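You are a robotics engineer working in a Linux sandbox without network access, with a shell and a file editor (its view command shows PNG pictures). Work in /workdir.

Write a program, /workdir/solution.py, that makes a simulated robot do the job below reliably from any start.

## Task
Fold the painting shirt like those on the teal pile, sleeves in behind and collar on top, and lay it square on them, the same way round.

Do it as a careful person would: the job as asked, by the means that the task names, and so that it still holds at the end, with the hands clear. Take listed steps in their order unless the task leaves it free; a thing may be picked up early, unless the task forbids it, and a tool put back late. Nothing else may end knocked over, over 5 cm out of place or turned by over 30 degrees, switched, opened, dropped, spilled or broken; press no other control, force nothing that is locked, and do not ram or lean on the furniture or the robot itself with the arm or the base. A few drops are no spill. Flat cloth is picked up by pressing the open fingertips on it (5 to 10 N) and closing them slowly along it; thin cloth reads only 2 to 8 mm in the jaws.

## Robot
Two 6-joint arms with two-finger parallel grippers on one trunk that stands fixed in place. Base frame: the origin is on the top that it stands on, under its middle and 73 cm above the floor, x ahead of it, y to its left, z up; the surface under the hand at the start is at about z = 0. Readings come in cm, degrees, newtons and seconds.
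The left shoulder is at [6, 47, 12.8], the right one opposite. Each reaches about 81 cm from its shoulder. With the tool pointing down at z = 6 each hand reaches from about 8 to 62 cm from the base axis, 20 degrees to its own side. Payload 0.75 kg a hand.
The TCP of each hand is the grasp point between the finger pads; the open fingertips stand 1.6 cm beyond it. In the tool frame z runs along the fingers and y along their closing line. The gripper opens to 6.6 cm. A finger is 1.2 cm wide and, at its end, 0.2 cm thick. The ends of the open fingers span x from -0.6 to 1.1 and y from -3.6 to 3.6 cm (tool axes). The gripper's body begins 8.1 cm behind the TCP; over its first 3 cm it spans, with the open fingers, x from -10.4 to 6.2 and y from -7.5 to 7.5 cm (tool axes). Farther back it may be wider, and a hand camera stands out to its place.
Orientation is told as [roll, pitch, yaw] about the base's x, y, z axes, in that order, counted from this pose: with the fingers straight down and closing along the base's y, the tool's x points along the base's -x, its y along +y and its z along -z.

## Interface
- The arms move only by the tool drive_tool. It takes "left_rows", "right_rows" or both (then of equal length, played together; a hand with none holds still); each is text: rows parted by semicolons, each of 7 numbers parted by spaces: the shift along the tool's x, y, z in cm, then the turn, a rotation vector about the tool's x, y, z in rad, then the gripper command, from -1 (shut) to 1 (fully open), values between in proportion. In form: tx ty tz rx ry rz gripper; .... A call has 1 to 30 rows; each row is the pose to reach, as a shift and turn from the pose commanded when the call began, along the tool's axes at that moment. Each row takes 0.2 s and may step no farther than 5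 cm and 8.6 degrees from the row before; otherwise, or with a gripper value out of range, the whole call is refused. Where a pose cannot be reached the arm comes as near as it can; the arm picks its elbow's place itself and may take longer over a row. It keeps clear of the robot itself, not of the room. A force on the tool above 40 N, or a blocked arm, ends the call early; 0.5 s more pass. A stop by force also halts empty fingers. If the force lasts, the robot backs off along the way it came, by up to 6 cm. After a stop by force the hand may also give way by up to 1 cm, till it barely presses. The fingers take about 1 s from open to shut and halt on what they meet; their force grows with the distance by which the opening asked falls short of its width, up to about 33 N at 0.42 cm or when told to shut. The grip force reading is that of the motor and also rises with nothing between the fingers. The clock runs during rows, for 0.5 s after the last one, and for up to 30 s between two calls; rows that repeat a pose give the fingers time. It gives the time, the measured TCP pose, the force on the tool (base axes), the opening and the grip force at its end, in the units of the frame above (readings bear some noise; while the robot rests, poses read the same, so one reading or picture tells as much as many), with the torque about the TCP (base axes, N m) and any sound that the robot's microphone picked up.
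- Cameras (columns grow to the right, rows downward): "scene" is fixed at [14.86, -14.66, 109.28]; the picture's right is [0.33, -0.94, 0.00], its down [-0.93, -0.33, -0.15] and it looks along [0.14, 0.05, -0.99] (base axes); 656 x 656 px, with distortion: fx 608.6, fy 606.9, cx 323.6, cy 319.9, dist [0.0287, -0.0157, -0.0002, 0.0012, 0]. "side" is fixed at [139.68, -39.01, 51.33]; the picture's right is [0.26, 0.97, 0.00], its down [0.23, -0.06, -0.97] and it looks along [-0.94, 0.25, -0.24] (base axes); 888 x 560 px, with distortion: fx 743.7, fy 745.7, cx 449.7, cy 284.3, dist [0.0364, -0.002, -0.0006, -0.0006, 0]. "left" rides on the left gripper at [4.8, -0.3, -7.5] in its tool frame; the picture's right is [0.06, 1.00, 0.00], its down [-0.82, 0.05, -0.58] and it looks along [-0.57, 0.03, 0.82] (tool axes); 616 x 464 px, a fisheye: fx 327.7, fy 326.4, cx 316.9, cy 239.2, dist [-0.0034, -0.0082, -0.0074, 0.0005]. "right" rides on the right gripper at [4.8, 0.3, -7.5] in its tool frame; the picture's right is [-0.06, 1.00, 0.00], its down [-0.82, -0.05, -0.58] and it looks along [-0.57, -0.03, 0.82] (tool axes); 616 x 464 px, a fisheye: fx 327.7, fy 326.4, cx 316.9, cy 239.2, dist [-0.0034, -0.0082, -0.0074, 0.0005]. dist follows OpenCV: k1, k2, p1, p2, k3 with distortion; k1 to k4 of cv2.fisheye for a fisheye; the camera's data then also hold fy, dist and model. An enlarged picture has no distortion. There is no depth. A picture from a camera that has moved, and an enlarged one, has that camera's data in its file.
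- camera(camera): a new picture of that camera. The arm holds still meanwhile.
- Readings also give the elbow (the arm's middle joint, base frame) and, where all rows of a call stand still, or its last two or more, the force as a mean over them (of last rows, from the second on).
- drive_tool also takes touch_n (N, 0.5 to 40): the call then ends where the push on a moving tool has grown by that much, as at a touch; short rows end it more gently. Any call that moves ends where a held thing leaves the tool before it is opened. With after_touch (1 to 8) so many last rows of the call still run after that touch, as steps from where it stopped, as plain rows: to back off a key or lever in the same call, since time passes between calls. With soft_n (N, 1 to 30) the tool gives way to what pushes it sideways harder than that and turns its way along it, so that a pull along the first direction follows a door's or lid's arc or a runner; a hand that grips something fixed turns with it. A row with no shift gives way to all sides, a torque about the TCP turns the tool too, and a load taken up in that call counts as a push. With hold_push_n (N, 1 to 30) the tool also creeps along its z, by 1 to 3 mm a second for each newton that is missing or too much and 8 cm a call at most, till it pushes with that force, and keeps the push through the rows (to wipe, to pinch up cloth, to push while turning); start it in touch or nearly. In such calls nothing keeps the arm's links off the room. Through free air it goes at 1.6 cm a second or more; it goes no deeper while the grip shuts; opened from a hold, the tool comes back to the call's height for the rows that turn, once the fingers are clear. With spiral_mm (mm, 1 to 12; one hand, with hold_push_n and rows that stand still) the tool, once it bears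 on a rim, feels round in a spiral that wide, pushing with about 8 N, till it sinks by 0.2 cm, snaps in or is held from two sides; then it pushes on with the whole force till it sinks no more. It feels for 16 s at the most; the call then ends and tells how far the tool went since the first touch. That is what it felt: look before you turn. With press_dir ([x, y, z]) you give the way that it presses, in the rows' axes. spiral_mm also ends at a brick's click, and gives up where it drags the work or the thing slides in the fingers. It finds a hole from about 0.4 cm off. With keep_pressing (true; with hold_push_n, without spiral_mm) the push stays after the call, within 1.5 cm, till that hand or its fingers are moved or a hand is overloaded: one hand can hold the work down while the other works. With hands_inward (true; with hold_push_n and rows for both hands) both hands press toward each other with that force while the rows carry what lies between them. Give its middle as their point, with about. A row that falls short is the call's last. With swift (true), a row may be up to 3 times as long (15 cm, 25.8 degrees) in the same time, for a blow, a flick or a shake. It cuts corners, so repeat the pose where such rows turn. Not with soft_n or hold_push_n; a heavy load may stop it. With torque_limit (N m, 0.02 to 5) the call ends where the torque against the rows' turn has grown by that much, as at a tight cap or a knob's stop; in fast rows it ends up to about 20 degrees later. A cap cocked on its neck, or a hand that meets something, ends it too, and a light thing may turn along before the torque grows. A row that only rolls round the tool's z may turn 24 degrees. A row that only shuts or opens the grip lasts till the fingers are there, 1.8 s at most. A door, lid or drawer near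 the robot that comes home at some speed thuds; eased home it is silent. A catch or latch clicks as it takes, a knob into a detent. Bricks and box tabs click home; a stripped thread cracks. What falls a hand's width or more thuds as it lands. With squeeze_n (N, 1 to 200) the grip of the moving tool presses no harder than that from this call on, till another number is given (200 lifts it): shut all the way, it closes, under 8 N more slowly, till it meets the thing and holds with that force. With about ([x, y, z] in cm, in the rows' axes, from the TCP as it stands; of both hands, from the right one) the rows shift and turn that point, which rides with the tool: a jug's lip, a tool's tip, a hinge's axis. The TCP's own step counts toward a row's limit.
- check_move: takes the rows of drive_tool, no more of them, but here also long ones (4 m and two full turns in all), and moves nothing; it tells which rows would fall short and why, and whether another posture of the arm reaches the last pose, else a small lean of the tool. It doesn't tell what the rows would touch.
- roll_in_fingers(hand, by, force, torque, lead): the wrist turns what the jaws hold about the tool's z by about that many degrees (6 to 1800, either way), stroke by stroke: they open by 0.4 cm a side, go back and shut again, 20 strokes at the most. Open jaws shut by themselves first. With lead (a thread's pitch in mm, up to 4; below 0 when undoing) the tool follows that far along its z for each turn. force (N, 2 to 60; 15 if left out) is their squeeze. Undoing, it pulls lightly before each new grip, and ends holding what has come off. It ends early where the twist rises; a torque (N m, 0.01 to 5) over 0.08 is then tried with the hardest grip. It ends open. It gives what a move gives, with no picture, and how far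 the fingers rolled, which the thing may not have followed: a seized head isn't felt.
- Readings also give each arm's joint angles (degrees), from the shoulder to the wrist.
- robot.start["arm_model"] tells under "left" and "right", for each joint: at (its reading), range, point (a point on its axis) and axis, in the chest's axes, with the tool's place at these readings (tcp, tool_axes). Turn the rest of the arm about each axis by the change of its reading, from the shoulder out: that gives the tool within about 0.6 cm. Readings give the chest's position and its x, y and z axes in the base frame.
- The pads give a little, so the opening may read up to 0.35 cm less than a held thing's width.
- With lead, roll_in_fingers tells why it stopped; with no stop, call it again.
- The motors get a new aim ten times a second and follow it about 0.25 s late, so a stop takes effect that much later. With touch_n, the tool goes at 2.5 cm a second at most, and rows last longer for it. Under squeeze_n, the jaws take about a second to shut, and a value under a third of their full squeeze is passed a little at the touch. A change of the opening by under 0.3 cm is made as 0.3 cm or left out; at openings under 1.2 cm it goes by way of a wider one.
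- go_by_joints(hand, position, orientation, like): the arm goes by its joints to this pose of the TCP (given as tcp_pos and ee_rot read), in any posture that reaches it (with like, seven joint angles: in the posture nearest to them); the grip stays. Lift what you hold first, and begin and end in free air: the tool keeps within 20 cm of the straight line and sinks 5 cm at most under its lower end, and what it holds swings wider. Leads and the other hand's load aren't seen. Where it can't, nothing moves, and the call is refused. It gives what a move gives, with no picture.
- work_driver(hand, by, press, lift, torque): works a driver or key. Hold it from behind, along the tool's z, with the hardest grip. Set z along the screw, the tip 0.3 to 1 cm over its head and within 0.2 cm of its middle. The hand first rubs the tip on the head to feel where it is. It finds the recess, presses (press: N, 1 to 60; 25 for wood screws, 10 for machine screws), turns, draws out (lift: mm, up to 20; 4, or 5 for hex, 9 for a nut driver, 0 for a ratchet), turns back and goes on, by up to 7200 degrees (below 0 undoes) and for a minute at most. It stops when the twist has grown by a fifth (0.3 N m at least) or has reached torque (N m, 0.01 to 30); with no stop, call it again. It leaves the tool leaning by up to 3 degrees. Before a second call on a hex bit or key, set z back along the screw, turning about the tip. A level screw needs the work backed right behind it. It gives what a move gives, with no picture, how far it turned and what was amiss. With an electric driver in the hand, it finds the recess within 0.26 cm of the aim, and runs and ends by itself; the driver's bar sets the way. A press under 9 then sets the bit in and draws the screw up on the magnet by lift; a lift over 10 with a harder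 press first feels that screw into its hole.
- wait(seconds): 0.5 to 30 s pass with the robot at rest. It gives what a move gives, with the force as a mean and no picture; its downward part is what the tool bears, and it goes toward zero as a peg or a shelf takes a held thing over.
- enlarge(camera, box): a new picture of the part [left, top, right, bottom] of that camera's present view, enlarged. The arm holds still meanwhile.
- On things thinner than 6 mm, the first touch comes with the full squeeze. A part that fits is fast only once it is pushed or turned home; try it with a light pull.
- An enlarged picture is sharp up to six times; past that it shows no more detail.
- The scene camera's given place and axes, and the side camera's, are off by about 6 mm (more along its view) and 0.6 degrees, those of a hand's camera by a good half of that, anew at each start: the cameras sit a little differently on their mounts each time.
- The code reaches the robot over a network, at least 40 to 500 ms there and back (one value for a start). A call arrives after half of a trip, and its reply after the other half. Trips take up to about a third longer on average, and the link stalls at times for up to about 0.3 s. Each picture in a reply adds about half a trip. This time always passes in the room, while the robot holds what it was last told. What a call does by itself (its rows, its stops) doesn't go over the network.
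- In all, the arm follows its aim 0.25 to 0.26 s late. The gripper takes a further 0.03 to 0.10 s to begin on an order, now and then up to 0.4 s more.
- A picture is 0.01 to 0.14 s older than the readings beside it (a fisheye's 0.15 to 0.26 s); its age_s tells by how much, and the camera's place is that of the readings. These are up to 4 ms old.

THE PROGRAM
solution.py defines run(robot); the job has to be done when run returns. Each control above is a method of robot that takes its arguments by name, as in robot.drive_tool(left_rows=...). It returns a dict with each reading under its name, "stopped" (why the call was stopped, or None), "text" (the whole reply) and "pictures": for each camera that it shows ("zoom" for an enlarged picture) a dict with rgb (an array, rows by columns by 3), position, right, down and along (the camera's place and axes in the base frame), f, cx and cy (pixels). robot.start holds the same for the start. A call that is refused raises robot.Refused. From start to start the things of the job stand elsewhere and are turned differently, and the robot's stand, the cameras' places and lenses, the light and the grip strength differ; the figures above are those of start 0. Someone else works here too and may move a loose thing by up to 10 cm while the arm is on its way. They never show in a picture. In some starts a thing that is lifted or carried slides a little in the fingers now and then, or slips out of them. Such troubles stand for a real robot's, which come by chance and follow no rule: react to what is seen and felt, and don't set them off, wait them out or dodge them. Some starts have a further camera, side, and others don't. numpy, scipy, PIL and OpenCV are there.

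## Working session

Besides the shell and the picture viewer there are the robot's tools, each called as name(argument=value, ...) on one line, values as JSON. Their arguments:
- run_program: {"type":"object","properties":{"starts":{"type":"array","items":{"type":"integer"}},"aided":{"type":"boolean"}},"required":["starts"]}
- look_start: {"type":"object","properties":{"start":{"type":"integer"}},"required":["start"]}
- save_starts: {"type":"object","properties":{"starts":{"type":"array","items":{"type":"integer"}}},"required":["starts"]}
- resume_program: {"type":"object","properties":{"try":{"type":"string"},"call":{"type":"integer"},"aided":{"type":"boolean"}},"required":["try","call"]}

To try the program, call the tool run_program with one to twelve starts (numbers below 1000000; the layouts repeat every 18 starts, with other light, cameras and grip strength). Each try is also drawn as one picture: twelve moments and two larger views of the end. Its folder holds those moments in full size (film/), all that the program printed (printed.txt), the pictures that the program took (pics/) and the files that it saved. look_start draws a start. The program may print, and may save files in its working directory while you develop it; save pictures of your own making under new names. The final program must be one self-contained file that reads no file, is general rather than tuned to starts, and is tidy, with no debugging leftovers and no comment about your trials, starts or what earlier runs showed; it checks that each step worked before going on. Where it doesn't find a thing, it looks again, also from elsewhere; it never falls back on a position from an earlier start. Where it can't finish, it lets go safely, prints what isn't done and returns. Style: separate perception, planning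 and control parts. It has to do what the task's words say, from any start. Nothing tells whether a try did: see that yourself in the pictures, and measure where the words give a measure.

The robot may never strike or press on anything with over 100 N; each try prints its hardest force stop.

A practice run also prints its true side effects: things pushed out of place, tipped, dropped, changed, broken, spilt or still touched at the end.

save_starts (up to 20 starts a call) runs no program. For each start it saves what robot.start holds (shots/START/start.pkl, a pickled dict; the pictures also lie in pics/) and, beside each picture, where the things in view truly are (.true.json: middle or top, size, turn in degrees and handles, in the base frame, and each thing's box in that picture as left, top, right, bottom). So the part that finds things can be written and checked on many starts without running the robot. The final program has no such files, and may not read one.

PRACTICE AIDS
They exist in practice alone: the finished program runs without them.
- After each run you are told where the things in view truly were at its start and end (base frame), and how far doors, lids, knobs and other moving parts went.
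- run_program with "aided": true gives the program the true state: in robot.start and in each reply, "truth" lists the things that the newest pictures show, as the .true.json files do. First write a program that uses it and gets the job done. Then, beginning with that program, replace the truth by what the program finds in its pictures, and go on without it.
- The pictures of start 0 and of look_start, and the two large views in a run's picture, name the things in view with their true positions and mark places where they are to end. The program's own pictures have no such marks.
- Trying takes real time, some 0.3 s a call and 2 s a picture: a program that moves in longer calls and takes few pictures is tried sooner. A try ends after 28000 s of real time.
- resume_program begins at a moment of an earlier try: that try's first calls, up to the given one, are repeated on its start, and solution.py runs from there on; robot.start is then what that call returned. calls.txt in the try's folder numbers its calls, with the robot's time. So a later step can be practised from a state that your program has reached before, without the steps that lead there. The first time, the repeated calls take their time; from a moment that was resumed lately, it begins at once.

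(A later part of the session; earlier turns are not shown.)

```bash
cd /workdir && sed -n 272,318p dev/s4_plan.py
```

```text
def pair_pinches(edges):
    """A pinch for each hand at the two edges (point, way out), the left hand's first."""
    apart = np.linalg.norm(edges[0][0] - edges[1][0]) - 2.0
    return {hand: edge_pinch(hand, point, out, 2.7, 4.6, lean_apart(hand, apart), near=-75.0 * SIDE[hand])
            for hand, (point, out) in zip(HANDS, edges)}


def shoulder_pinches(neckline, reaches):
    """A pinch for each hand on the shoulders, so far along them, and where on the open shirt's edge that is."""
    reaches = {side: min(along, LAY_REACH) for side, along in reaches.items()}
    sides = sorted(reaches, key=lambda side: -neckline.shoulder(side, reaches[side])[0][1])
    return (pair_pinches([neckline.shoulder(side, reaches[side]) for side in sides]),
            {hand: resampled(HALF_SHIRT, [reaches[side]])[0] - [4.6, 0.5] for hand, side in zip(HANDS, sides)})


def tip_pinches(mask, skip):
    """Pinches of two tips that are far apart, passing over so many of the best pairs, and the hold between them."""
    tips = outer_tips(mask, np.zeros(2))
    pairs = sorted(((left, right) for left in tips for right in tips if left[0][1] > right[0][1] + 14.0),
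                   key=lambda pair: -np.linalg.norm(pair[0][0] - pair[1][0]))
    pinches = first_feasible(pair_pinches, [(pair,) for pair in pairs[skip:] + pairs[:skip]])
    half = np.clip(np.linalg.norm(pinches["left"].spot - pinches["right"].spot) / 2, 7.0, 20.0)
    return pinches, {hand: np.array([0.0, half]) for hand in HANDS}


def laying_line(pile):
    """The y along which the shirt is laid, so that its sleeve stays clear of the pile."""
    return np.clip(pile.points(PILE_HALF * [[-1, -1], [0, -1]])[:, 1].min() - 29.0, -3.0, 0.0)


def setting_down_paths(poses):
    """Lowers what hangs from these hands so that it is drawn out on the table."""
    start = 14.0 if len(poses) == 2 else -8.0
    return {hand: [hand_pose(hand, point, -90.0 * SIDE[hand]) for point in
                   ((38.0, SIDE[hand] * start, min(pose.tip[2], 36.0)), (24.0, SIDE[hand] * 15.0, 2.0))]
            for hand, pose in poses.items()}


def remedies(sprawl):
    """What may help a shirt that lies lengthwise, short of laying it anew; a hand stands for the sleeve on its side."""
    if area(sprawl.mask) < 1000.0:
        return []
    rumpled = max(sprawl.faults[name] for name in ("body", "wrinkles", "beyond")) > 1.0
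    short = [hand for hand in sorted(HANDS, key=lambda hand: sprawl.reaches[SIDE[hand]])
             if sprawl.reaches[SIDE[hand]] < LAY_REACH or (not rumpled and sprawl.spread.tucked(SIDE[hand]) > MOST_TUCKED)]
    return short + ["brush"] * bool(short) + ["collar"] * bool(sprawl.faults["collar"] > 1.0 and not rumpled)
```

```bash
cd /workdir && cat dev/s5_job.py
```

```text
# ---------------------------------------------------------------------------
# Control: looking
# ---------------------------------------------------------------------------

class Eyes:
    """Takes top views with the scene camera, and with the hands' cameras where that one doesn't see."""

    SEARCH = ((30.0, -20.0), (32.0, 45.0), (30.0, 15.0), (12.0, -15.0), (12.0, 18.0))

    def __init__(self, robot, arms):
        self.robot, self.arms = robot, arms
        self.error = np.zeros(6)

    def picture(self, camera):
        return self.robot.camera(camera=camera)["pictures"][camera]

    def calibrate(self):
        self.arms.park()
        self.error = mounting_error(self.picture("scene"))

    def glance(self, z):
        return TopView.of(adjusted(self.picture("scene"), self.error), z)

    def from_above(self, z):
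        self.arms.park()
        return self.glance(z)

    def from_hand(self, view, target, z):
        """The view with its gaps around the target filled in by the nearer hand's camera."""
        hand = "left" if target[1] > 8.0 else "right"
        pose = viewing_pose(hand, target)
        if pose is None:
            return view
        self.arms.go(hand, pose)
        self.arms.set_jaws([hand], FULL_OPENING)
        camera = self.picture(hand)
        self.arms.park()
        return view.filled_in(TopView.of(matched(camera, view, z), z))

    def shirt(self, pile, z=0.5):
        """A view that shows the whole shirt, and its mask."""
        view, search = self.from_above(z), iter(self.SEARCH)
        for _ in range(2):
            while view.shirt(pile) is None:
                target = next(search, None)
                if target is None:
                    raise Setback("the shirt is nowhere to be seen")
                view = self.from_hand(view, target, z)
            gap = view.cut_off(view.shirt(pile))
            if len(gap) < 12:
                break
            view = self.from_hand(view, gap.mean(axis=0), z)
        return view, view.shirt(pile)

    def aim_at(self, poses, mask, z):
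        """Lets the cameras of the hands, which are close over the poses, tell where the cloth's edge is."""
        for hand, pose in poses.items():
            self.arms.register(hand, edge_shift(self.picture(hand), mask, pose.tip[:2], z))

    def whole_stack(self):
        """A view of the pile with the shirt on it, and the mask of the ground that they cover."""
        view, mask = self.shirt(None, STACK_TOP)
        return view, footprint(mask, np.asarray(self.robot.start["pictures"]["scene"]["position"]), STACK_TOP)

    def stack(self, near=None, z=PILE_TOP):
        """The place of the topmost folded shirt, or None."""
        view = self.from_above(z)
        for target in ([] if near is None else [near.origin]) + [self.SEARCH[1], self.SEARCH[2], None]:
            place = find_stack(view, near)
            if target is None or (place is not None and whole_flower(view, place)):
                return place
            view = self.from_hand(view, target if place is None else place.origin, z)


# ---------------------------------------------------------------------------
# The job
# ---------------------------------------------------------------------------

class Bench:
    """The arms, the eyes and what is known of the things, with the steps that all stages of the job share."""

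    TIME_TO_TRY = 1500.0

    def __init__(self, robot):
        self.arms = Arms(robot)
        self.eyes = Eyes(robot, self.arms)
        self.deadline = self.arms.reading["time"] + self.TIME_TO_TRY
        self.pile = None
        self.laid = False
        self.patience = 1.0

    def get_ready(self):
        self.eyes.calibrate()
        self.pile = self.eyes.stack()
        if self.pile is None:
            raise Setback("the pile is nowhere to be seen")

    def has_time(self):
        return self.arms.reading["time"] < self.deadline

    def check(self, faults, what):
        name = max(faults, key=faults.get)
        if faults[name] > self.patience:
            raise Setback(f"{what} ({name})")

    def look(self, z=0.5):
        """A view and the shirt's mask in it; the pile is sought anew if it isn't where it was."""
        view, mask = self.eyes.shirt(self.pile, z)
        if pile_moved(view, self.pile):
            self.pile = self.eyes.stack(self.pile) or self.pile
            view, mask = self.eyes.shirt(self.pile, z)
        return view, mask

    def packet(self):
        """The folded shirt on the table and its mask, provided that it is neat."""
        view, mask = self.look(1.5)
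        packet = fit_packet(view, mask)
        if packet is None:
            raise Setback("the flower isn't on top")
        self.check(packet.faults, "the folded shirt isn't neat")
        return packet, mask

    def pinch(self, pinches, mask, z=0.3, least=0.15):
        """Takes hold, after a close look at the mask's edge if there is a mask."""
        poses = {hand: pinch.pose for hand, pinch in pinches.items()}
        self.arms.hover(poses, self.arms.LOOK_HEIGHT)
        if mask is not None:
            self.eyes.aim_at(poses, mask, z)
        return self.arms.pinch(pinches, least)

    def drag(self, plan, mask):
        hand, pinch, path = plan
        self.laid = False
        self.pinch({hand: pinch}, mask)
        self.arms.follow({hand: path})
        self.arms.release({hand: unit(path[-1].tip[:2] - path[-2].tip[:2])}, opening=4.0, rise=10.0)

    def tow(self, packet, mask, course):
        path, out = tow_path(packet, self.pinch({"right": tow_pinch(packet)}, mask, 1.5, 0.25)["right"], course)
        self.laid = False
        self.arms.arrive({"right": path}, step=2.5)
        self.arms.release_edge(["right"], out)

    def retried(self, step, *arguments):
        """Does the step, anew if the cloth doesn't stay in the jaws."""
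        for _ in range(3):
            try:
                return step(*arguments)
            except Missed as miss:
                print(f"Once more: {miss}")
                self.let_go()
        raise Setback("the jaws don't hold the cloth")

    def let_go(self):
        """Sets down whatever is held and lifts the open hands."""
        for step in (self.set_down, self.lift_off):
            try:
                step()
            except Setback as setback:
                print(f"While letting go: {setback}")

    def set_down(self):
        """Lowers cloth that hangs from the hands, drawing it out on the table."""
        held = [hand for hand in HANDS if self.arms.holds(hand) and self.arms.pose(hand).tip[2] > 14.0]
        if len(held) == 1:
            self.lift_off([OTHER[held[0]]])
            self.arms.park([OTHER[held[0]]])
        if held:
            self.arms.follow(setting_down_paths({hand: self.arms.pose(hand) for hand in held}))

    def lift_off(self, hands=HANDS):
        self.arms.set_jaws(hands, 4.0, 2)
        low = [hand for hand in hands if self.arms.aim[hand].tip[2] < 13.0]
        if low:
            self.arms.move({hand: self.arms.aim[hand].shifted([0, 0, 9.0]) for hand in low}, step=2.5)


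class Spreader:
    """Gets the shirt to lie open and face down, with its collar toward the robot."""

    MIDDLE = np.array([30.0, -3.0])

    def __init__(self, bench):
        self.bench, self.arms = bench, bench.arms
        self.tried = set()
        self.searches = 0
        self.layings = 0
        self.guesses = 0
        self.collar = None

    def run(self):
        """Returns the open shirt's place; faint creases that outlast several layings are put up with."""
        setbacks = 0
        while self.bench.has_time():
            leniency = 1.0 + 0.3 * max(self.layings - 2, 0)
            sprawl, self.collar = survey(*self.bench.look(), self.bench.laid, self.collar, leniency), None
            if sprawl.lengthwise and not sprawl.face_up and max(sprawl.faults.values()) < self.bench.patience:
                return sprawl.spread.place
            try:
                (self.reposition if setbacks % 3 == 2 else self.improve)(sprawl)
                setbacks = 0
            except Setback as setback:
                print(f"Spreading anew: {setback}")
                self.bench.let_go()
                setbacks += 1
        raise Setback("the shirt doesn't lie open")

    def improve(self, sprawl):
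        if sprawl.neckline is None:
            self.seek_collar(sprawl.mask)
        elif sprawl.packet is not None and abs(wrapped(sprawl.packet.place.heading - UNTOWED.heading)) > 55.0:
            self.bench.tow(sprawl.packet, sprawl.mask, course_back(sprawl.packet.place))
        elif sprawl.lengthwise and sprawl.face_up:
            self.turn_round(sprawl)
        elif not (sprawl.lengthwise and self.smooth(sprawl)):
            self.lay_out(*shoulder_pinches(sprawl.neckline, sprawl.reaches), sprawl.mask)
            self.layings += 1
            self.guesses = 0 if sprawl.sure else self.guesses + 1
            self.bench.laid = self.guesses < 3

    def seek_collar(self, mask):
        """Drags the heap by a tip, or every third time shakes it out by two, to bring out the shoulders."""
        rounds, turn = divmod(self.searches, 3)
        self.searches += 1
        if turn < 2:
            self.bench.drag(draw_apart_plan(mask, rounds % 3), mask)
        else:
            self.lay_out(*tip_pinches(mask, rounds % 3), mask)

    def reposition(self, sprawl):
        """Takes the shirt to where the hands get a better hold of it."""
        if sprawl.lengthwise:
            self.arms.slide(slide_paths(sprawl.spread, Place(np.array([10.5, 0.0]), 0.0), ()))
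        else:
            self.bench.drag(shift_plan(sprawl.mask, self.MIDDLE - GRID[sprawl.mask].mean(axis=0)), sprawl.mask)

    def smooth(self, sprawl):
        """Tries the next remedy for what lies on or under the body; returns whether there was one to try."""
        remedy = next((remedy for remedy in remedies(sprawl) if remedy not in self.tried), None)
        self.tried.add(remedy)
        if remedy == "brush":
            self.arms.stroke(brush_paths(sprawl.spread.place))
        elif remedy == "collar":
            self.arms.slide(trailing_paths(sprawl.spread.place))
        elif remedy is not None:
            self.arms.slide(slide_paths(sprawl.spread, Place(np.array([7.0, -9.0 * SIDE[remedy]]), 0.0), ()))
        return remedy is not None

    def lift(self, pinches, holds, mask):
        """Hangs the shirt from both hands; returns the line along which there is room to lay it."""
        grips = self.bench.pinch(pinches, mask, least=0.205)
        self.bench.laid, self.tried = False, set()
        middle = laying_line(self.bench.pile)
        self.arms.follow({hand: [hand_pose(hand, at_height(grips[hand].tip, 8.0), grips[hand].yaw, grips[hand].lean)]
                          + path for hand, path in lay_paths(holds, middle, LIFT).items()})
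        self.arms.check_grips(HANDS)
        return middle

    def lay_out(self, pinches, holds, mask):
        middle = self.lift(pinches, holds, mask)
        self.arms.follow(lay_paths(holds, middle, SWING + LANDING), step=3.0)
        self.arms.release({hand: [-3.0, 2.4 * SIDE[hand]] for hand in HANDS}, opening=2.6)

    def turn_round(self, sprawl):
        pinches, holds = shoulder_pinches(sprawl.neckline, sprawl.reaches)
        self.lift(pinches, holds, sprawl.mask)
        self.arms.follow(half_turn_paths(holds), step=3.0)
        self.arms.release({hand: [0.0, -2.0] for hand in HANDS}, opening=2.6)
        self.collar = TURNED_COLLAR


class Folder:
    """Folds the open shirt: one side in, the other side in, and the collar over to the hem."""

    def __init__(self, bench):
        self.bench, self.arms = bench, bench.arms

    def run(self, place):
        place = self.bench.retried(self.fold_side, place, "left", ())
        place = self.bench.retried(self.fold_side, place, "right", (1,))
        self.bench.retried(self.fold_in_half, place)

    def locate(self, heading, folded):
        spread = fit_shirt(*self.bench.look(), (heading - 12.0, heading + 12.0), folded)
        for side in folded:
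            self.bench.check(side_fold_faults(spread, side), "the first side isn't folded well")
        return spread

    def held_place(self, goal, own, folded):
        """Where the shirt has got to in a pull; it trails the hands by the slack that its sleeve had."""
        view, expected = self.bench.eyes.glance(0.5), Place(goal.point(1.1, -1.3 * SIDE[own]), goal.heading)
        mask = view.cloth & polygon_mask(goal.points([(-5.0, -30.0), (-5.0, 30.0), (50.0, 22.0), (50.0, -22.0)]))
        place = fit_shirt(view, mask & (outside(self.bench.pile, PILE_HALF, GRID) > 2.2),
                          (goal.heading - 2.0, goal.heading + 3.0), folded, expected).place
        return place if np.all(np.less(place.differs(expected), (4.5, 8.0))) else expected

    def fold_side(self, place, own, folded):
        """Folds the own hand's side in, given which sides are folded already; returns the shirt's new place."""
        spread, start, goal = self.locate(place.heading, folded), working_place(own, 9.0), folding_place(own)
        for _ in range(2):
            if max(np.linalg.norm(spread.place.point(ahead) - start.point(ahead)) for ahead in (0.0, HEM_GRIP)) > 3.0:
                self.arms.slide(slide_paths(spread, start, folded))
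                spread = self.locate(start.heading, folded)
        grips = self.bench.pinch(side_pinches(spread, own), spread.mask, 0.5)
        paths = pull_paths(spread.place, goal, grips)
        self.arms.carry(paths, step=2.0)
        place = self.held_place(goal, own, folded)
        self.arms.carry(side_fold_paths(place, own, {hand: path[-1] for hand, path in paths.items()}), step=2.5)
        self.arms.release({own: [0.0, -2.0 * SIDE[own]] @ place.axes,
                           OTHER[own]: [0.0, -HEM_STROKE * SIDE[own]] @ place.axes})
        return place

    def fold_in_half(self, place):
        strip = fit_strip(Spread(place, self.bench.look()[1]))
        self.bench.check(strip_faults(strip), "the sides aren't folded well")
        grips = self.bench.pinch(collar_pinches(strip), strip.mask, least=0.28)
        self.arms.carry(raising_paths(grips), step=2.5)
        raised = Spread(strip.place, self.bench.eyes.glance(0.5).cloth & grown(strip.mask, 2.0))
        drawn_back = np.clip(max(strip.length(), HEM[0] - 0.6) - raised.length(), 0.0, 0.7 * COLLAR_RAISE)
        self.arms.carry(half_fold_paths(strip, grips, drawn_back), step=2.5)
        self.arms.release({hand: 3.0 * direction(strip.place.heading + 0.7 * COLLAR_SLANT * SIDE[hand]) for hand in HANDS})


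class Stacker:
    """Gets the folded shirt onto the pile, which only one hand reaches where it stands.

    The shirt would come apart if it hung from the hands. So it is turned round on the table, the pile is slid up
    to it, both hands draw it onto the pile, and the pile is slid back to its place.
    """

    def __init__(self, bench):
        self.bench, self.arms, self.eyes = bench, bench.arms, bench.eyes
        self.home = None
        self.on_pile = None
        self.askew = {}

    def run(self):
        packet, mask = self.turn_packet()
        self.dock_pile(packet, mask)
        self.lay_on_pile()

    def undo(self):
        """Takes the shirt off the pile and slides the pile back, as far as these have been moved."""
        if self.on_pile is not None:
            self.bench.retried(self.bench.drag, pull_off_plan(self.on_pile, self.bench.pile), None)
            self.on_pile = None
        self.return_pile()

    def turn_packet(self):
        for _ in range(4):
            packet, mask = self.bench.packet()
            if towed(packet):
                return packet, mask
            try:
                self.bench.tow(packet, mask, course_to_dock(packet.place))
            except Setback as setback:
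                print(f"Turning anew: {setback}")
                self.bench.let_go()
        raise Setback("the folded shirt can't be turned round")

    def push(self, push, run_up, find):
        """Makes the push or its first part; how the pile settles on the fingers tells how these truly stand."""
        push = push.first_part(32.0 if push.pusher()[0] in self.askew else 20.0)
        hand, aim = push.pusher()[0], push.place()
        askew = self.askew.get(hand, 0.0)
        self.arms.sweep(hand, push.path(run_up, askew))
        self.bench.pile = find(aim) or aim
        if np.all(np.less(self.bench.pile.differs(aim), (5.0, 12.0))):
            self.askew[hand] = np.clip(askew + 0.85 * wrapped(self.bench.pile.heading - aim.heading), -8.0, 8.0)

    def slide_pile(self, goals, arrived, find, obstacles=()):
        """Pushes the pile till it has arrived; find tells where it is, given where it should be."""
        bounds = np.maximum([DOCK_FARTHEST, 42.0], self.home.origin + 1.5)
        run_up = PUSH_RUN_UP
        for _ in range(14):
            if arrived(self.bench.pile):
                return
            pushes = plan_pushes(self.bench.pile, goals, bounds, obstacles)
            if pushes is None:
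                raise Setback("there is no way to slide the pile")
            try:
                self.push(pushes[0], run_up, find)
                run_up = PUSH_RUN_UP
            except Setback as setback:
                print(f"Pushing anew: {setback}")
                self.bench.let_go()
                self.bench.pile = find(pushes[0].place(0.3)) or self.bench.pile
                if isinstance(setback, Perched):
                    run_up = PUSH_RUN_UP + 2.0
                elif self.bench.pile.differs(pushes[0].start)[0] < 1.0:
                    obstacles = np.array([*obstacles, pushes[0].fingers(0.0, run_up + 2.0)[0]])
        raise Setback("the pile doesn't go where it is pushed")

    def dock_pile(self, packet, mask):
        self.bench.pile = self.eyes.stack(self.bench.pile) or self.bench.pile
        self.home = self.home or self.bench.pile
        self.slide_pile(dock_goals(packet), lambda pile: dock_leeway(pile, packet) > 0.0,
                        self.eyes.stack, outline(mask)[::4])

    def climb(self, packet, grips):
        """Takes the fold up and along the pile; toward the end, the flower shows by how much the way is off."""
        goal = pile = self.bench.pile
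        flower, to_go = packet.place.local(packet.flower.origin), -pile.local(packet.place.origin)[0]
        poses = {hand: grip.shifted([0, 0, 1.8]) for hand, grip in grips.items()}
        self.arms.move(poses, step=2.0)
        for short, z, flower_z in (stage for stage in CLIMB if stage[0] < max(to_go, 1.0)):
            poses = climb_poses(packet, grips, goal, short, z)
            self.arms.move(poses, step=2.0)
            if flower_z is not None:
                miss = flower_miss(self.eyes.glance(flower_z), pile.points(flower - [FLOWER_LAG + short, 0.0]))
                goal = Place(goal.origin + miss, goal.heading)
        self.arms.move(self.arms.settle(poses))

    def draw_on(self, packet, mask):
        """Draws the folded shirt onto the pile by the ends of its fold; returns whether it went all the way."""
        pile = self.bench.pile
        try:
            grips = self.bench.pinch(corner_pinches(packet, pile), mask, 1.5, 0.25)
            self.climb(packet, grips)
            self.arms.release_edge(HANDS, direction(pile.heading))
        except Setback as setback:
            print(f"Drawing anew: {setback}")
            if any(map(self.arms.holds, HANDS)):
                self.arms.move({hand: lowered(self.arms.aim[hand], pile) for hand in HANDS}, step=2.0)
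            self.bench.let_go()
            return False
        return True

    def lay_on_pile(self):
        pile = self.bench.pile
        for _ in range(4):
            packet, mask = (self.on_pile, None) if self.on_pile else self.bench.packet()
            arrived = self.draw_on(packet, mask)
            view, mask = self.eyes.whole_stack()
            self.on_pile = followed(packet, view, pile)
            if self.on_pile is None:
                self.on_pile = Packet(pile, PILE_HALF, None, {})
                raise Setback("the shirt has come apart on the pile")
            if outside(pile, PILE_HALF, self.on_pile.place.point(packet.half[0])) > 3.0 and not arrived:
                self.on_pile = None
            if arrived:
                self.bench.check(stack_faults(view, mask, packet), "the shirt doesn't lie neatly on the pile")
                return
        raise Setback("the shirt can't be drawn onto the pile")

    def whole_stack(self, near):
        return stack_place(self.eyes.whole_stack()[1], near.heading)

    def return_pile(self):
        if self.home is not None:
            find = self.whole_stack if self.on_pile else self.eyes.stack
            self.bench.pile = find(self.bench.pile) or self.bench.pile
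            self.slide_pile(goals_near(self.home), lambda place: np.all(np.less(place.differs(self.home), (3.1, 18.0))),
                            find, () if self.on_pile else outline(self.bench.look()[1])[::4])


def fold_and_stack(bench):
    bench.get_ready()
    stacker = Stacker(bench)
    while bench.has_time():
        try:
            stacker.undo()
            Folder(bench).run(Spreader(bench).run())
            stacker.run()
            break
        except Setback as setback:
            print(f"This attempt has failed: {setback}")
            bench.let_go()
            bench.patience = min(bench.patience + 0.05, 1.25)
    else:
        print("Not done: the shirt doesn't lie neatly folded on its pile.")
    stacker.return_pile()
    bench.arms.park()


def run(robot):
    bench = Bench(robot)
    try:
        fold_and_stack(bench)
    except Setback as setback:
        print(f"Not done: {setback}.")
        bench.let_go()
```

```bash
cd /workdir && cat dev/dbg.py; cat dev/ed.py; cat dev/build.sh; cat dev/exp.py; cat dev/t33.py
```

```text
# ---- dev only
import time, json, traceback, pickle
_LIMIT=3500; _T0 = time.time(); _S={'n':0,'im':None,'cams':[],'truth':{}}
def LOG(*a):
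    with open('log.txt','a') as f: f.write(' '.join(map(str,a))+'\n')
def F(v,n=1): return str(np.round(np.asarray(v,float),n).tolist()).replace(' ','')
def FD(d): return ' '.join('%s %.2f'%kv for kv in d.items())
def PL(p): return 'None' if p is None else F([*p.origin,p.heading])
def after(owner,name,fn,before=None):
    g=globals(); f=g[name] if owner is None else getattr(owner,name)
    def w(*a,**k):
        if before: before(*a,**k)
        r=f(*a,**k); fn(r,*a,**k); return r
    if owner is None: g[name]=w
    else: setattr(owner,name,w)
def _drive(t,self,steps,push=None,**o):
    LOG('    drive #%d t%.1f n%d'%(_S['n'],self.reading['time'],len(next(iter(steps.values())))),o.get('hold_push_n',push or ''),*['%s tip%s err%s F%s o%.2f'%(h[0],F(self.pose(h).tip),F(self.pose(h).position-s[-1][0].position),F(self.reading[h+'_contact_force'],0),self.opening(h)) for h,s in steps.items()],self.reading['stopped'] and (self.reading['stopped']+' '.join(F(self.reading[h+'_joint angles'],0) for h in HANDS)) or '',*[l for l in self.reading['text'].splitlines() if 'out of reach' in l])
after(Arms,'drive',_drive)
after(Arms,'go_by_joints',lambda r,s,h,p: s.reading['stopped'] and LOG('  GO stopped',h,F(p.tip),s.reading['stopped']))
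def _ortho(cam,z):
    px=project(cam,lifted(GRID,z)); im=cv2.remap(np.ascontiguousarray(cam['rgb'][...,::-1]),px[...,0].astype('f4'),px[...,1].astype('f4'),cv2.INTER_LINEAR); im[~in_picture(cam,px)]=0; return im
_of=TopView.of.__func__
def _of2(cls,cam,z):
    im=_ortho(cam,z)
    if cam.get('model')=='fisheye': g=_S['im'].sum(2)==0; _S['im'][g]=im[g]
    else: _S['im']=im; _S['name']='v%03d_%s.png'%(_S['n'],_S.get('step','')); _S['marks']=[]
    _save(); return _of(cls,cam,z)
TopView.of=classmethod(_of2)
def _save():
    im=cv2.resize(_S['im'],None,fx=2,fy=2)
    for P,c in _S['marks']:
        q=((np.atleast_2d(P)-CORNER)/CELL*2+0.5)[:,::-1].round().astype(np.int32)
        cv2.polylines(im,[q],False,c,1) if len(q)>1 else cv2.circle(im,tuple(int(v) for v in q[0]),2,c,-1)
    cv2.imwrite(_S['name'],im[::-1,::-1])
def MARK(P,c=(0,0,255)):
    if _S['im'] is not None: _S['marks'].append((np.asarray(P,float),c)); _save()
def RECT(p,h,c=(0,0,255)): MARK(p.points(h*np.array([[1,1],[1,-1],[-1,-1],[-1,1],[1,1]])),c)
def TP(): return [F([*t['centre'][:2],t['yaw']-90]) for k,t in sorted(_S['truth'].items()) if 'folded' in k]
def TS():
    t=_S['truth'].get('teal painting shirt'); return '' if not t else 'true mid%s corners%s neck%s top%s open%s'%(F(t['centre']),F(t['own_corners']),F(t['neck']),t['top_z'],t['lies_open'])
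after(None,'mounting_error',lambda r,c: LOG('calib 1',F(r,2)))
after(None,'matched',lambda r,c,v,z: LOG('  wrist shift',F(r['position']-c['position']),'turn %.1f'%np.degrees(np.arccos(min(1,np.dot(unit(r['along']),unit(c['along'])))))))
after(Eyes,'stack',lambda r,*a,**k: (LOG('stack',PL(r),'true',TP()),r and RECT(r,PILE_HALF)))
after(Eyes,'shirt',lambda r,*a,**k: LOG('look #%d area %.0f'%(_S['n'],area(r[1])),TS()))
after(None,'find_neckline',lambda r,*a,**k: LOG('neck',PL(r.place),'%.2f'%r.misfit))
def _shift(r,cam,mask,around,z):
    LOG('  shift',F(r,2)); st=np.arange(7,-7,-0.07); near=np.stack(np.meshgrid(st,st,indexing='ij'),-1); px=project(cam,lifted(around+near,z))
    im=cv2.remap(np.ascontiguousarray(cam['rgb'][...,::-1]),px[...,0].astype('f4'),px[...,1].astype('f4'),cv2.INTER_LINEAR); im[~in_picture(cam,px)]//=2
    for d,c in ((0*r,(255,0,0)),(r,(0,0,255))):
        m=(sample(mask,around+near-d)>0.5).astype('u1'); im[cv2.dilate(m,np.ones((2,2),'u1'))>m]=c
    cv2.imwrite('w%03d_%s.png'%(_S['n'],_S.get('step','')),im)
after(None,'edge_shift',_shift)
after(None,'open_faults',lambda r,v,s,l: LOG('OPEN',FD(r)))
after(None,'fit_shirt',lambda r,*a: (LOG('FIT',PL(r.place),'cuffs',F([r.cuff(1),r.cuff(-1)])),MARK(r.place.points(WHOLE_SHIRT),(0,200,255))))
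def _edges(s): return ' '.join(F([s.side(d,a) for a in (5,10,16,22,28,34,40)]) for d in (1,-1))
after(None,'side_fold_faults',lambda r,s,d: LOG('SIDE',FD(r),_edges(s)))
after(None,'strip_faults',lambda r,s: (LOG('STRIP',PL(s.place),FD(r),_edges(s)),MARK(s.place.points([(0,0),(42.9,0)]))))
after(None,'fit_packet',lambda p,v,m: p and (LOG('PACKET',PL(p.place),F(2*p.half),'flower',F(p.place.local(p.flower.origin)),FD(p.faults)),RECT(p.place,p.half,(255,0,255))))
after(Arms,'sweep',lambda *a,**k: None,lambda s,h,p: LOG('  table',h,'?',F(p[0].tip),F(p[0].lean,0)))
after(Stacker,'push',lambda r,s,*a: LOG('askew',FD(s.askew),'room %.1f'%room(s.bench.pile)))
after(Push,'path',lambda r,p,*a: LOG('AIM',p.pusher()[0][0],'w%d l%.0f t%.0f'%(wrapped(p.way-p.slant),p.length,p.turn),PL(p.place())))
after(None,'pile_moved',lambda r,v,p: r and LOG('PILE MOVED?'))
after(None,'find_spread',lambda r,*a: r[0] and LOG('SPREAD',PL(r[0].place),r[1]))
after(None,'shoulder_pinches',lambda r,n,re: LOG('REACHES',re[1],re[-1]))
after(Folder,'held_place',lambda r,s,g,o,f: LOG('HELD',PL(r),'goal',PL(g),TS()))
_print=print
def print(*a): LOG('PRINT',*a); _print(*a)
after(None,'plan_pushes',lambda r,*a,**k: LOG('pushes',r and ' | '.join('%s w%d s%d l%.0f t%.0f c%.1f ->%s'%(p.pusher()[0][0]+str(int(p.pusher()[1][0]+(p.pusher()[1][1]>5))),wrapped(p.way-p.slant),p.slant,p.length,p.turn,p.contact,PL(p.place())) for p in r)))
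after(Arms,'take_hold',lambda g,s,h,p,**k: LOG('  pinched','%s%s want%s lean%s o%.2f'%(h[0],F(g.tip),F(p.spot),F(p.pose.lean,0),s.opening(h))))
after(None,'fit_box',lambda r,m,g: (LOG('box',PL(r.place),F(2*r.half),'out %.1f'%r.sticking_out,TP()),RECT(r.place,r.half)))
after(Arms,'pinch',lambda *a,**k: None,lambda s,p,*a,**k: [MARK([q.spot,q.spot+q.out*q.opening],(255,0,0)) for q in p.values()])
def _step(C,n):
    def b(s,*a,**k): _S['step']=n; LOG('==',n,'#%d t%.0f real %.0f'%(_S['n'],s.arms.reading['time'],time.time()-_T0))
    after(C,n,lambda *a,**k: None,b)
for _c,_ns in ((Bench,'let_go tow'),(Spreader,'run seek_collar reposition lay_out turn_round'),(Folder,'fold_side fold_in_half'),(Stacker,'turn_packet dock_pile lay_on_pile')):
    for _n in _ns.split(): _step(_c,_n)
def _mv(n):
    def b(s,*a,**k): _S['step']=n if _S.get('step')!='fold_side' else 'fold_side'; LOG('--',n,'#%d t%.0f'%(_S['n'],s.reading['time']))
    after(Arms,n,lambda *a,**k: None,b)
_mv('slide'); _mv('stroke')
after(None,'half_fold_paths',lambda r,s,g,d: LOG('DRAWN %.1f len %.1f'%(d,s.length()),TS()))
after(None,'remedies',lambda r,s: LOG('remedies',r,s.reaches))
after(None,'followed',lambda r,p,v,pile: r and (LOG('ONPILE',F([*pile.local(r.place.origin),wrapped(r.place.heading-pile.heading)]),REL(),TP()),RECT(r.place,r.half,(255,0,255)),RECT(pile,PILE_HALF)))
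def REL():
    t=_S['truth'].get('teal painting shirt'); p=_S['truth'].get('folded teal shirtTrue')
    if not t or not p: return ''
    P=Place(np.array(p['centre'][:2]),p['yaw']-90); L=lambda q: F(P.local(np.array(q)[...,:2]))
    return 'REL mid%s hem%s cuffs%s neck%s top%s'%(L(t['centre']),L(t['own_corners'][:2]),L(t['own_corners'][2:]),L(t['neck']),t['top_z'])+' CORN'+L(t['corners'])
def _above(s,name):
    s.arms.park(); h='left' if s.pile.origin[1]>8 else 'right'; s.arms.go(h,viewing_pose(h,s.pile.origin)); s.arms.set_jaws([h],6.6); c=s.eyes.picture(h); s.arms.park(); 'side' in s.eyes.robot.start['pictures'] and s.eyes.picture('side')
    _S['im']=_ortho(c,6.0); _S['name']='v%03d_%s.png'%(_S['n'],name); _S['marks']=[]; _save(); LOG(name,REL())
def _ret(s):
    if s.home is not None: _S['step']='return_pile'; LOG('== return_pile #%d real %.0f'%(_S['n'],time.time()-_T0))
    if s.on_pile: _above(s.bench,'laid')
after(Stacker,'return_pile',lambda r,s: s.on_pile and LOG('FINAL',REL(),PL(s.bench.pile),'home',PL(s.home)),_ret)
class Spy:
    def __init__(s,r): s._r=r; s.start=r.start; s.Refused=r.Refused
    def __getattr__(s,k):
        f=getattr(s._r,k)
        def g(**kw):
            if time.time()-_T0>_LIMIT: raise KeyboardInterrupt
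            try: r=f(**kw)
            except s.Refused as e: LOG('REFUSED',k,kw.get('hand'),F(kw.get('position',0)),e); raise
            _S['n']+=1
            for t in r.get('truth') or []: _S['truth'][t['name']+(str(t['centre'][2]>2) if 'folded' in t['name'] else '')]=t
            return r
        return g
_run=run
def run(robot):
    robot=Spy(robot)
    try: experiment(robot) if 'experiment' in globals() else _run(robot)
    except BaseException as e:
        LOG(traceback.format_exc()); print('EXC',repr(e)[:200])
    LOG('END #%d real %.0f'%(_S['n'],time.time()-_T0))
_FP={0: [14.86, -14.66, 109.28], 1: [-0.96, -0.22, 110.61], 2: [11.9, 16.52, 116.32], 3: [-7.65, 8.43, 136.4], 4: [-2.18, 5.75, 107.18], 5: [-3.74, 10.3, 106.59], 6: [16.48, 12.44, 114.14], 7: [8.49, 17.46, 88.36], 8: [-5.85, 14.39, 105.68], 9: [-8.29, -11.41, 103.61], 10: [-0.38, 0.68, 113.34], 11: [6.02, 8.12, 89.16], 12: [-3.02, 6.51, 105.41], 13: [-4.51, 3.42, 109.61], 14: [-7.17, 11.01, 144.82], 15: [6.53, 20.49, 88.11], 16: [-4.22, 19.62, 105.92], 17: [14.99, -0.91, 113.63], 18: [-6.52, -11.62, 109.51], 19: [5.85, 1.25, 111.35], 20: [-6.79, 11.32, 109.6], 21: [12.23, -2.82, 108.97], 22: [-3.24, 24.18, 90.94], 23: [-9.41, -8.35, 102.65], 24: [-1.09, 4.05, 108.2], 25: [10.16, -11.18, 109.63], 26: [-13.09, 15.18, 106.98], 27: [-0.36, 12.17, 104.15], 28: [11.0, 1.35, 116.41], 29: [2.25, 9.89, 87.77], 30: [-12.63, 5.23, 141.08], 31: [1.98, 4.24, 103.42], 32: [4.19, 2.8, 107.59], 33: [-10.32, -9.83, 101.18], 34: [6.39, 25.15, 106.98], 35: [-7.84, -8.87, 115.68], 36: [6.52, -0.04, 107.82], 37: [-0.8, -4.09, 104.1]}
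def START(robot):
    p=np.array(robot.start['pictures']['scene']['position'])
    k=min(_FP,key=lambda k:np.linalg.norm(p-_FP[k])); return k if np.linalg.norm(p-_FP[k])<0.02 else -1
after(None,'flower_miss',lambda r,v,e: LOG('MISS',F(r),F([c for c,_ in find_flowers(v)],2),TP(),REL()))
after(Eyes,'whole_stack',lambda r,s: _S.get('step')=='return_pile' and fit_packet(*r))
def sub(f,old,new,end=None):
    s=open(f).read()
    if end: old=s[s.index(old):s.index(end,s.index(old))]
    assert s.count(old)==1,(f,old,s.count(old))
    open(f,'w').write(s.replace(old,new))
def tail(f,start,new):
    s=open(f).read(); open(f,'w').write(s[:s.index(start)]+new)
S1,S2,S3,S4,S5,DBG=['/workdir/dev/%s.py'%n for n in('s1_head','s2_see','s3_control','s4_plan','s5_job','dbg')]
#!/bin/bash
# build.sh expfile : solution.py = parts + debug + experiment
cd /workdir; cat dev/s[0-9]_*.py dev/dbg.py $1 > solution.py; python3 -m py_compile solution.py && date
def experiment(robot):
    after(Bench,'check',lambda *a: None,lambda s,f,w: LOG('CHECK',w,FD(f)))
    _run(robot)
import sys,glob,re,json,numpy as np
R=[]
for run in sys.argv[1:]:
  for d in sorted(glob.glob('runs/%s_start*'%run)):
    L=open(d+'/log.txt').read().splitlines()
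    for i,l in enumerate(L):
        m=re.match(r'DRAWN (\S+) len (\S+)(?: true mid\S+ corners(\S+))?',l)
        if not m: continue
        st=json.loads([x for x in L[:i] if x.startswith('STRIP')][-1].split()[1]); hem=np.array(json.loads(m[3]))[:2,0].mean() if m[3] else np.nan
        g=[json.loads(re.search(r'[lr](\[.*?\])',x)[1])[0] for x in L[:i] if x.startswith('  pinched')][-2:]
        nxt=L[i+1:]; end=next((k for k,x in enumerate(nxt) if x.startswith(('DRAWN','== run'))),len(nxt)); nxt=nxt[:end]
        P=[x.split() for x in nxt if x.startswith('PACKET')]
        if not P: continue
        f=lambda p:(json.loads(p[1])[0],json.loads(p[2])[0],json.loads(p[2])[0]/2-json.loads(p[4])[0])
        a=f(P[0]); b=f(P[1]) if len(P)>1 else (np.nan,)*3
        lk=next((x for x in nxt if x.startswith('look') and 'neck' in x),None)
        if lk: nk=json.loads(re.search(r'neck(\[\S+\])',lk)[1]); h2=np.array(json.loads(re.search(r'corners(\[\S+\])',lk)[1]))[:2,0].mean()
        else: nk=[np.nan]*3; h2=np.nan
        R.append([st[0],float(m[2]),float(m[1]),hem,np.mean(g),a[0]-a[1]/2,a[0]+a[1]/2,a[1],a[2],b[1],b[2],h2,nk[0],nk[2]])
        print(d[5:],'x0 %.1f len %.1f drawn %.1f hem %.1f grip %.1f | fold %.1f far %.1f L %.1f m %.1f | towed L %.1f m %.1f | hem %.1f neck %.1f z %.1f'%tuple(R[-1]))
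R=np.array(R); print(np.nanmean(R,0).round(1)); print(np.nanstd(R,0).round(1))
R=R[~np.isnan(R[:,9])]
ln=np.maximum(R[:,1],42.3); raised=ln-R[:,2]
for name,y in (('L',R[:,9]),('m',R[:,10])):
    X=np.c_[np.ones(len(R)),ln-43,raised-raised.mean(),R[:,4]-R[:,0]-4.6]; c,*_=np.linalg.lstsq(X,y,rcond=None); print(name,c.round(2),y.std().round(2),(y-X@c).std().round(2))
```

```bash
cd /workdir && python3 dev/t33.py 064 065 | tail -32; grep -n "def length" -A8 dev/s2_see.py; grep -n "def lean_apart" -B1 -A8 dev/s4_plan.py; grep -n "def shoulder" -A14 dev/s2_see.py
```

```text
064_start62 x0 6.7 len 43.7 drawn 2.3 hem 46.4 grip 11.5 | fold 29.7 far 50.9 L 21.2 m 6.1 | towed L 21.2 m 5.8 | hem 47.3 neck 49.8 z 0.2
064_start63 x0 7.0 len 42.6 drawn 2.9 hem 45.9 grip 11.3 | fold 29.0 far 50.5 L 21.5 m 7.0 | towed L 22.1 m 6.3 | hem 46.2 neck 50.9 z 0.2
064_start64 x0 7.3 len 41.4 drawn 3.6 hem 44.9 grip 11.1 | fold 29.0 far 50.2 L 21.3 m 8.1 | towed L 22.2 m 7.4 | hem 45.9 neck 49.5 z -1.7
064_start65 x0 7.5 len 43.4 drawn 3.5 hem 46.4 grip 12.4 | fold 29.1 far 50.7 L 21.6 m 5.8 | towed L 21.7 m 5.0 | hem 47.1 neck 49.9 z 0.3
064_start66 x0 6.8 len 43.1 drawn 3.7 hem 44.3 grip 11.0 | fold 28.3 far 49.7 L 21.4 m 6.8 | towed L 21.5 m 6.0 | hem 45.2 neck 49.5 z 0.2
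064_start67 x0 6.5 len 42.6 drawn 3.0 hem 45.0 grip 11.1 | fold 28.8 far 50.8 L 21.9 m 6.8 | towed L 21.6 m 6.1 | hem 46.2 neck 50.2 z 0.2
064_start70 x0 7.8 len 42.6 drawn 3.2 hem 46.5 grip 12.8 | fold 29.4 far 50.3 L 20.9 m 6.2 | towed L 21.6 m 5.7 | hem 47.3 neck 50.8 z 0.2
064_start73 x0 6.6 len 43.2 drawn 2.2 hem 46.4 grip 11.3 | fold 29.3 far 50.5 L 21.2 m 6.2 | towed L 21.5 m 5.7 | hem 47.2 neck 49.3 z 0.2
064_start74 x0 7.0 len 42.5 drawn 1.9 hem 47.0 grip 11.9 | fold 30.0 far 50.8 L 20.8 m 6.9 | towed L 22.7 m 6.0 | hem 47.2 neck 50.0 z -2.3
064_start76 x0 7.0 len 43.0 drawn 2.9 hem 46.5 grip 11.6 | fold 29.1 far 50.2 L 21.1 m 6.4 | towed L 21.6 m 5.7 | hem 47.5 neck 49.5 z 0.2
064_start77 x0 6.7 len 42.8 drawn 2.6 hem 44.8 grip 10.9 | fold 29.4 far 50.9 L 21.5 m 7.5 | towed L 22.1 m 6.7 | hem 45.7 neck 50.1 z 0.2
065_start79 x0 6.4 len 43.4 drawn 3.0 hem 45.3 grip 11.1 | fold 28.6 far 50.4 L 21.7 m 5.5 | towed L 21.5 m 4.8 | hem 46.7 neck 49.8 z 0.2
065_start80 x0 6.5 len 43.4 drawn 2.9 hem 46.2 grip 10.8 | fold 29.2 far 51.0 L 21.8 m 7.2 | towed L 22.5 m 6.2 | hem 46.8 neck 50.4 z 0.2
065_start81 x0 6.2 len 42.3 drawn 2.4 hem 45.0 grip 10.6 | fold 29.3 far 51.3 L 22.0 m 8.1 | towed L 22.0 m 7.2 | hem 46.3 neck 50.4 z 0.5
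065_start82 x0 7.4 len 40.9 drawn 2.9 hem 45.7 grip 12.2 | fold 29.2 far 48.4 L 19.2 m 9.0 | towed L nan m nan | hem 45.8 neck 48.5 z -4.6
065_start82 x0 7.2 len 41.7 drawn 2.6 hem 45.9 grip 11.9 | fold 30.2 far 50.2 L 20.0 m 6.9 | towed L 22.8 m 6.2 | hem 47.1 neck 50.8 z -2.5
065_start83 x0 7.7 len 43.1 drawn 3.4 hem 45.7 grip 12.2 | fold 28.6 far 50.0 L 21.4 m 6.1 | towed L 21.5 m 5.3 | hem 46.1 neck 49.6 z 0.2
065_start84 x0 6.6 len 43.9 drawn 4.4 hem 44.9 grip 11.2 | fold 27.7 far 49.7 L 22.0 m 6.8 | towed L 22.2 m 6.2 | hem 45.6 neck 48.7 z 0.2
065_start86 x0 6.3 len 43.9 drawn 2.3 hem 44.5 grip 11.6 | fold 28.2 far 49.4 L 21.2 m 5.7 | towed L 20.8 m 4.2 | hem 46.0 neck 48.2 z 0.7
065_start87 x0 6.5 len 43.2 drawn 2.8 hem 45.2 grip 11.2 | fold 29.2 far 50.0 L 20.8 m 6.3 | towed L 21.0 m 5.8 | hem 46.5 neck 48.8 z 0.8
065_start88 x0 6.2 len 43.5 drawn 3.4 hem 46.0 grip 10.8 | fold 27.7 far 49.8 L 22.1 m 6.3 | towed L 22.0 m 5.6 | hem 46.6 neck 49.0 z 0.2
065_start89 x0 6.8 len 42.6 drawn 3.1 hem 44.9 grip 11.7 | fold 28.5 far 50.8 L 22.3 m 6.8 | towed L 22.1 m 6.4 | hem 45.4 neck 50.7 z 0.2
065_start90 x0 7.0 len 42.5 drawn 3.1 hem 44.8 grip 11.4 | fold 29.1 far 50.9 L 21.8 m 7.8 | towed L 22.1 m 7.0 | hem 46.2 neck 50.8 z 0.2
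[ 6.9 42.8  3.  45.6 11.5 29.  50.3 21.3  6.8 21.8  6.  46.4 49.8 -0.3]
[0.4 0.7 0.6 0.8 0.5 0.6 0.6 0.7 0.8 0.5 0.7 0.7 0.8 1.3]
L [21.83 -0.39 -0.09 -0.22] 0.5 0.42
m [ 5.94 -0.7   0.02 -1.22] 0.72 0.39
381:    def length(self):
382-        return np.median([self.hem(left) for left in range(-6, 7)])
383-
384-    def cuff(self, side, within=24.0):
385-        """The sleeve's upper outer corner, in the shirt's own axes and no farther from the collar than within."""
386-        edge = self.place.local(outline(self.mask))
387-        return edge[np.argmax(edge @ [-0.2, side] - 100.0 * (edge[:, 0] > within))]
388-
389-    def tucked(self, side):
--
616:    def lengthwise(self):
617-        """Whether it lies at full length before the robot, collar first."""
618-        place = self.spread and self.spread.place
619-        return place is not None and abs(place.heading) < 25.0 and place.origin[0] < 18.0 and abs(place.origin[1]) < 14.0
620-
621-
622-def survey(view, mask, laid, collar, leniency):
623-    """What the view tells; collar is None or where that has just been set down."""
624-    neckline, flower = find_neckline(mask), flower_on(view, mask)
267-
268:def lean_apart(hand, distance):
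269-    """The lean that keeps two grippers clear of each other whose fingertips are so far apart."""
270-    return np.array([0.0, -SIDE[hand]]) * np.clip(2.6 * (26.5 - distance), 0.0, 32.0)
271-
272-
273-def pair_pinches(edges):
274-    """A pinch for each hand at the two edges (point, way out), the left hand's first."""
275-    apart = np.linalg.norm(edges[0][0] - edges[1][0]) - 2.0
276-    return {hand: edge_pinch(hand, point, out, 2.7, 4.6, lean_apart(hand, apart), near=-75.0 * SIDE[hand])
285:    def shoulder(self, side, along):
286-        """The point so far along the edge from the collar's middle, and the way out of the cloth there."""
287-        root = self.place.points(resampled(HALF_SHIRT, [8.0])[0] * [1, side])
288-        index = np.argmin(np.linalg.norm(self.edge - root, axis=1)) - int(round(side * (along - 8.0) / CELL))
289-        before, point, after = (self.edge[(index + step) % len(self.edge)] for step in (-7, 0, 7))
290-        return point, direction(bearing(after - before) - 90.0)
291-
292-    def reach(self, side):
293-        """The farthest that the outline is still where the open shirt's shoulder is, and runs as that does."""
294-        for along in np.arange(17.0, 8.0, -0.5):
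295-            point, out = self.shoulder(side, along)
296-            drop = side * wrapped(bearing(resampled(HALF_SHIRT, [along])[0] * [1, side]) - bearing(self.place.local(point)))
297-            if drop < 14.0 and abs(wrapped(bearing(out) - self.place.heading - 160.0 * side)) < 33.0:
298-                return along
299-        return 8.0
```

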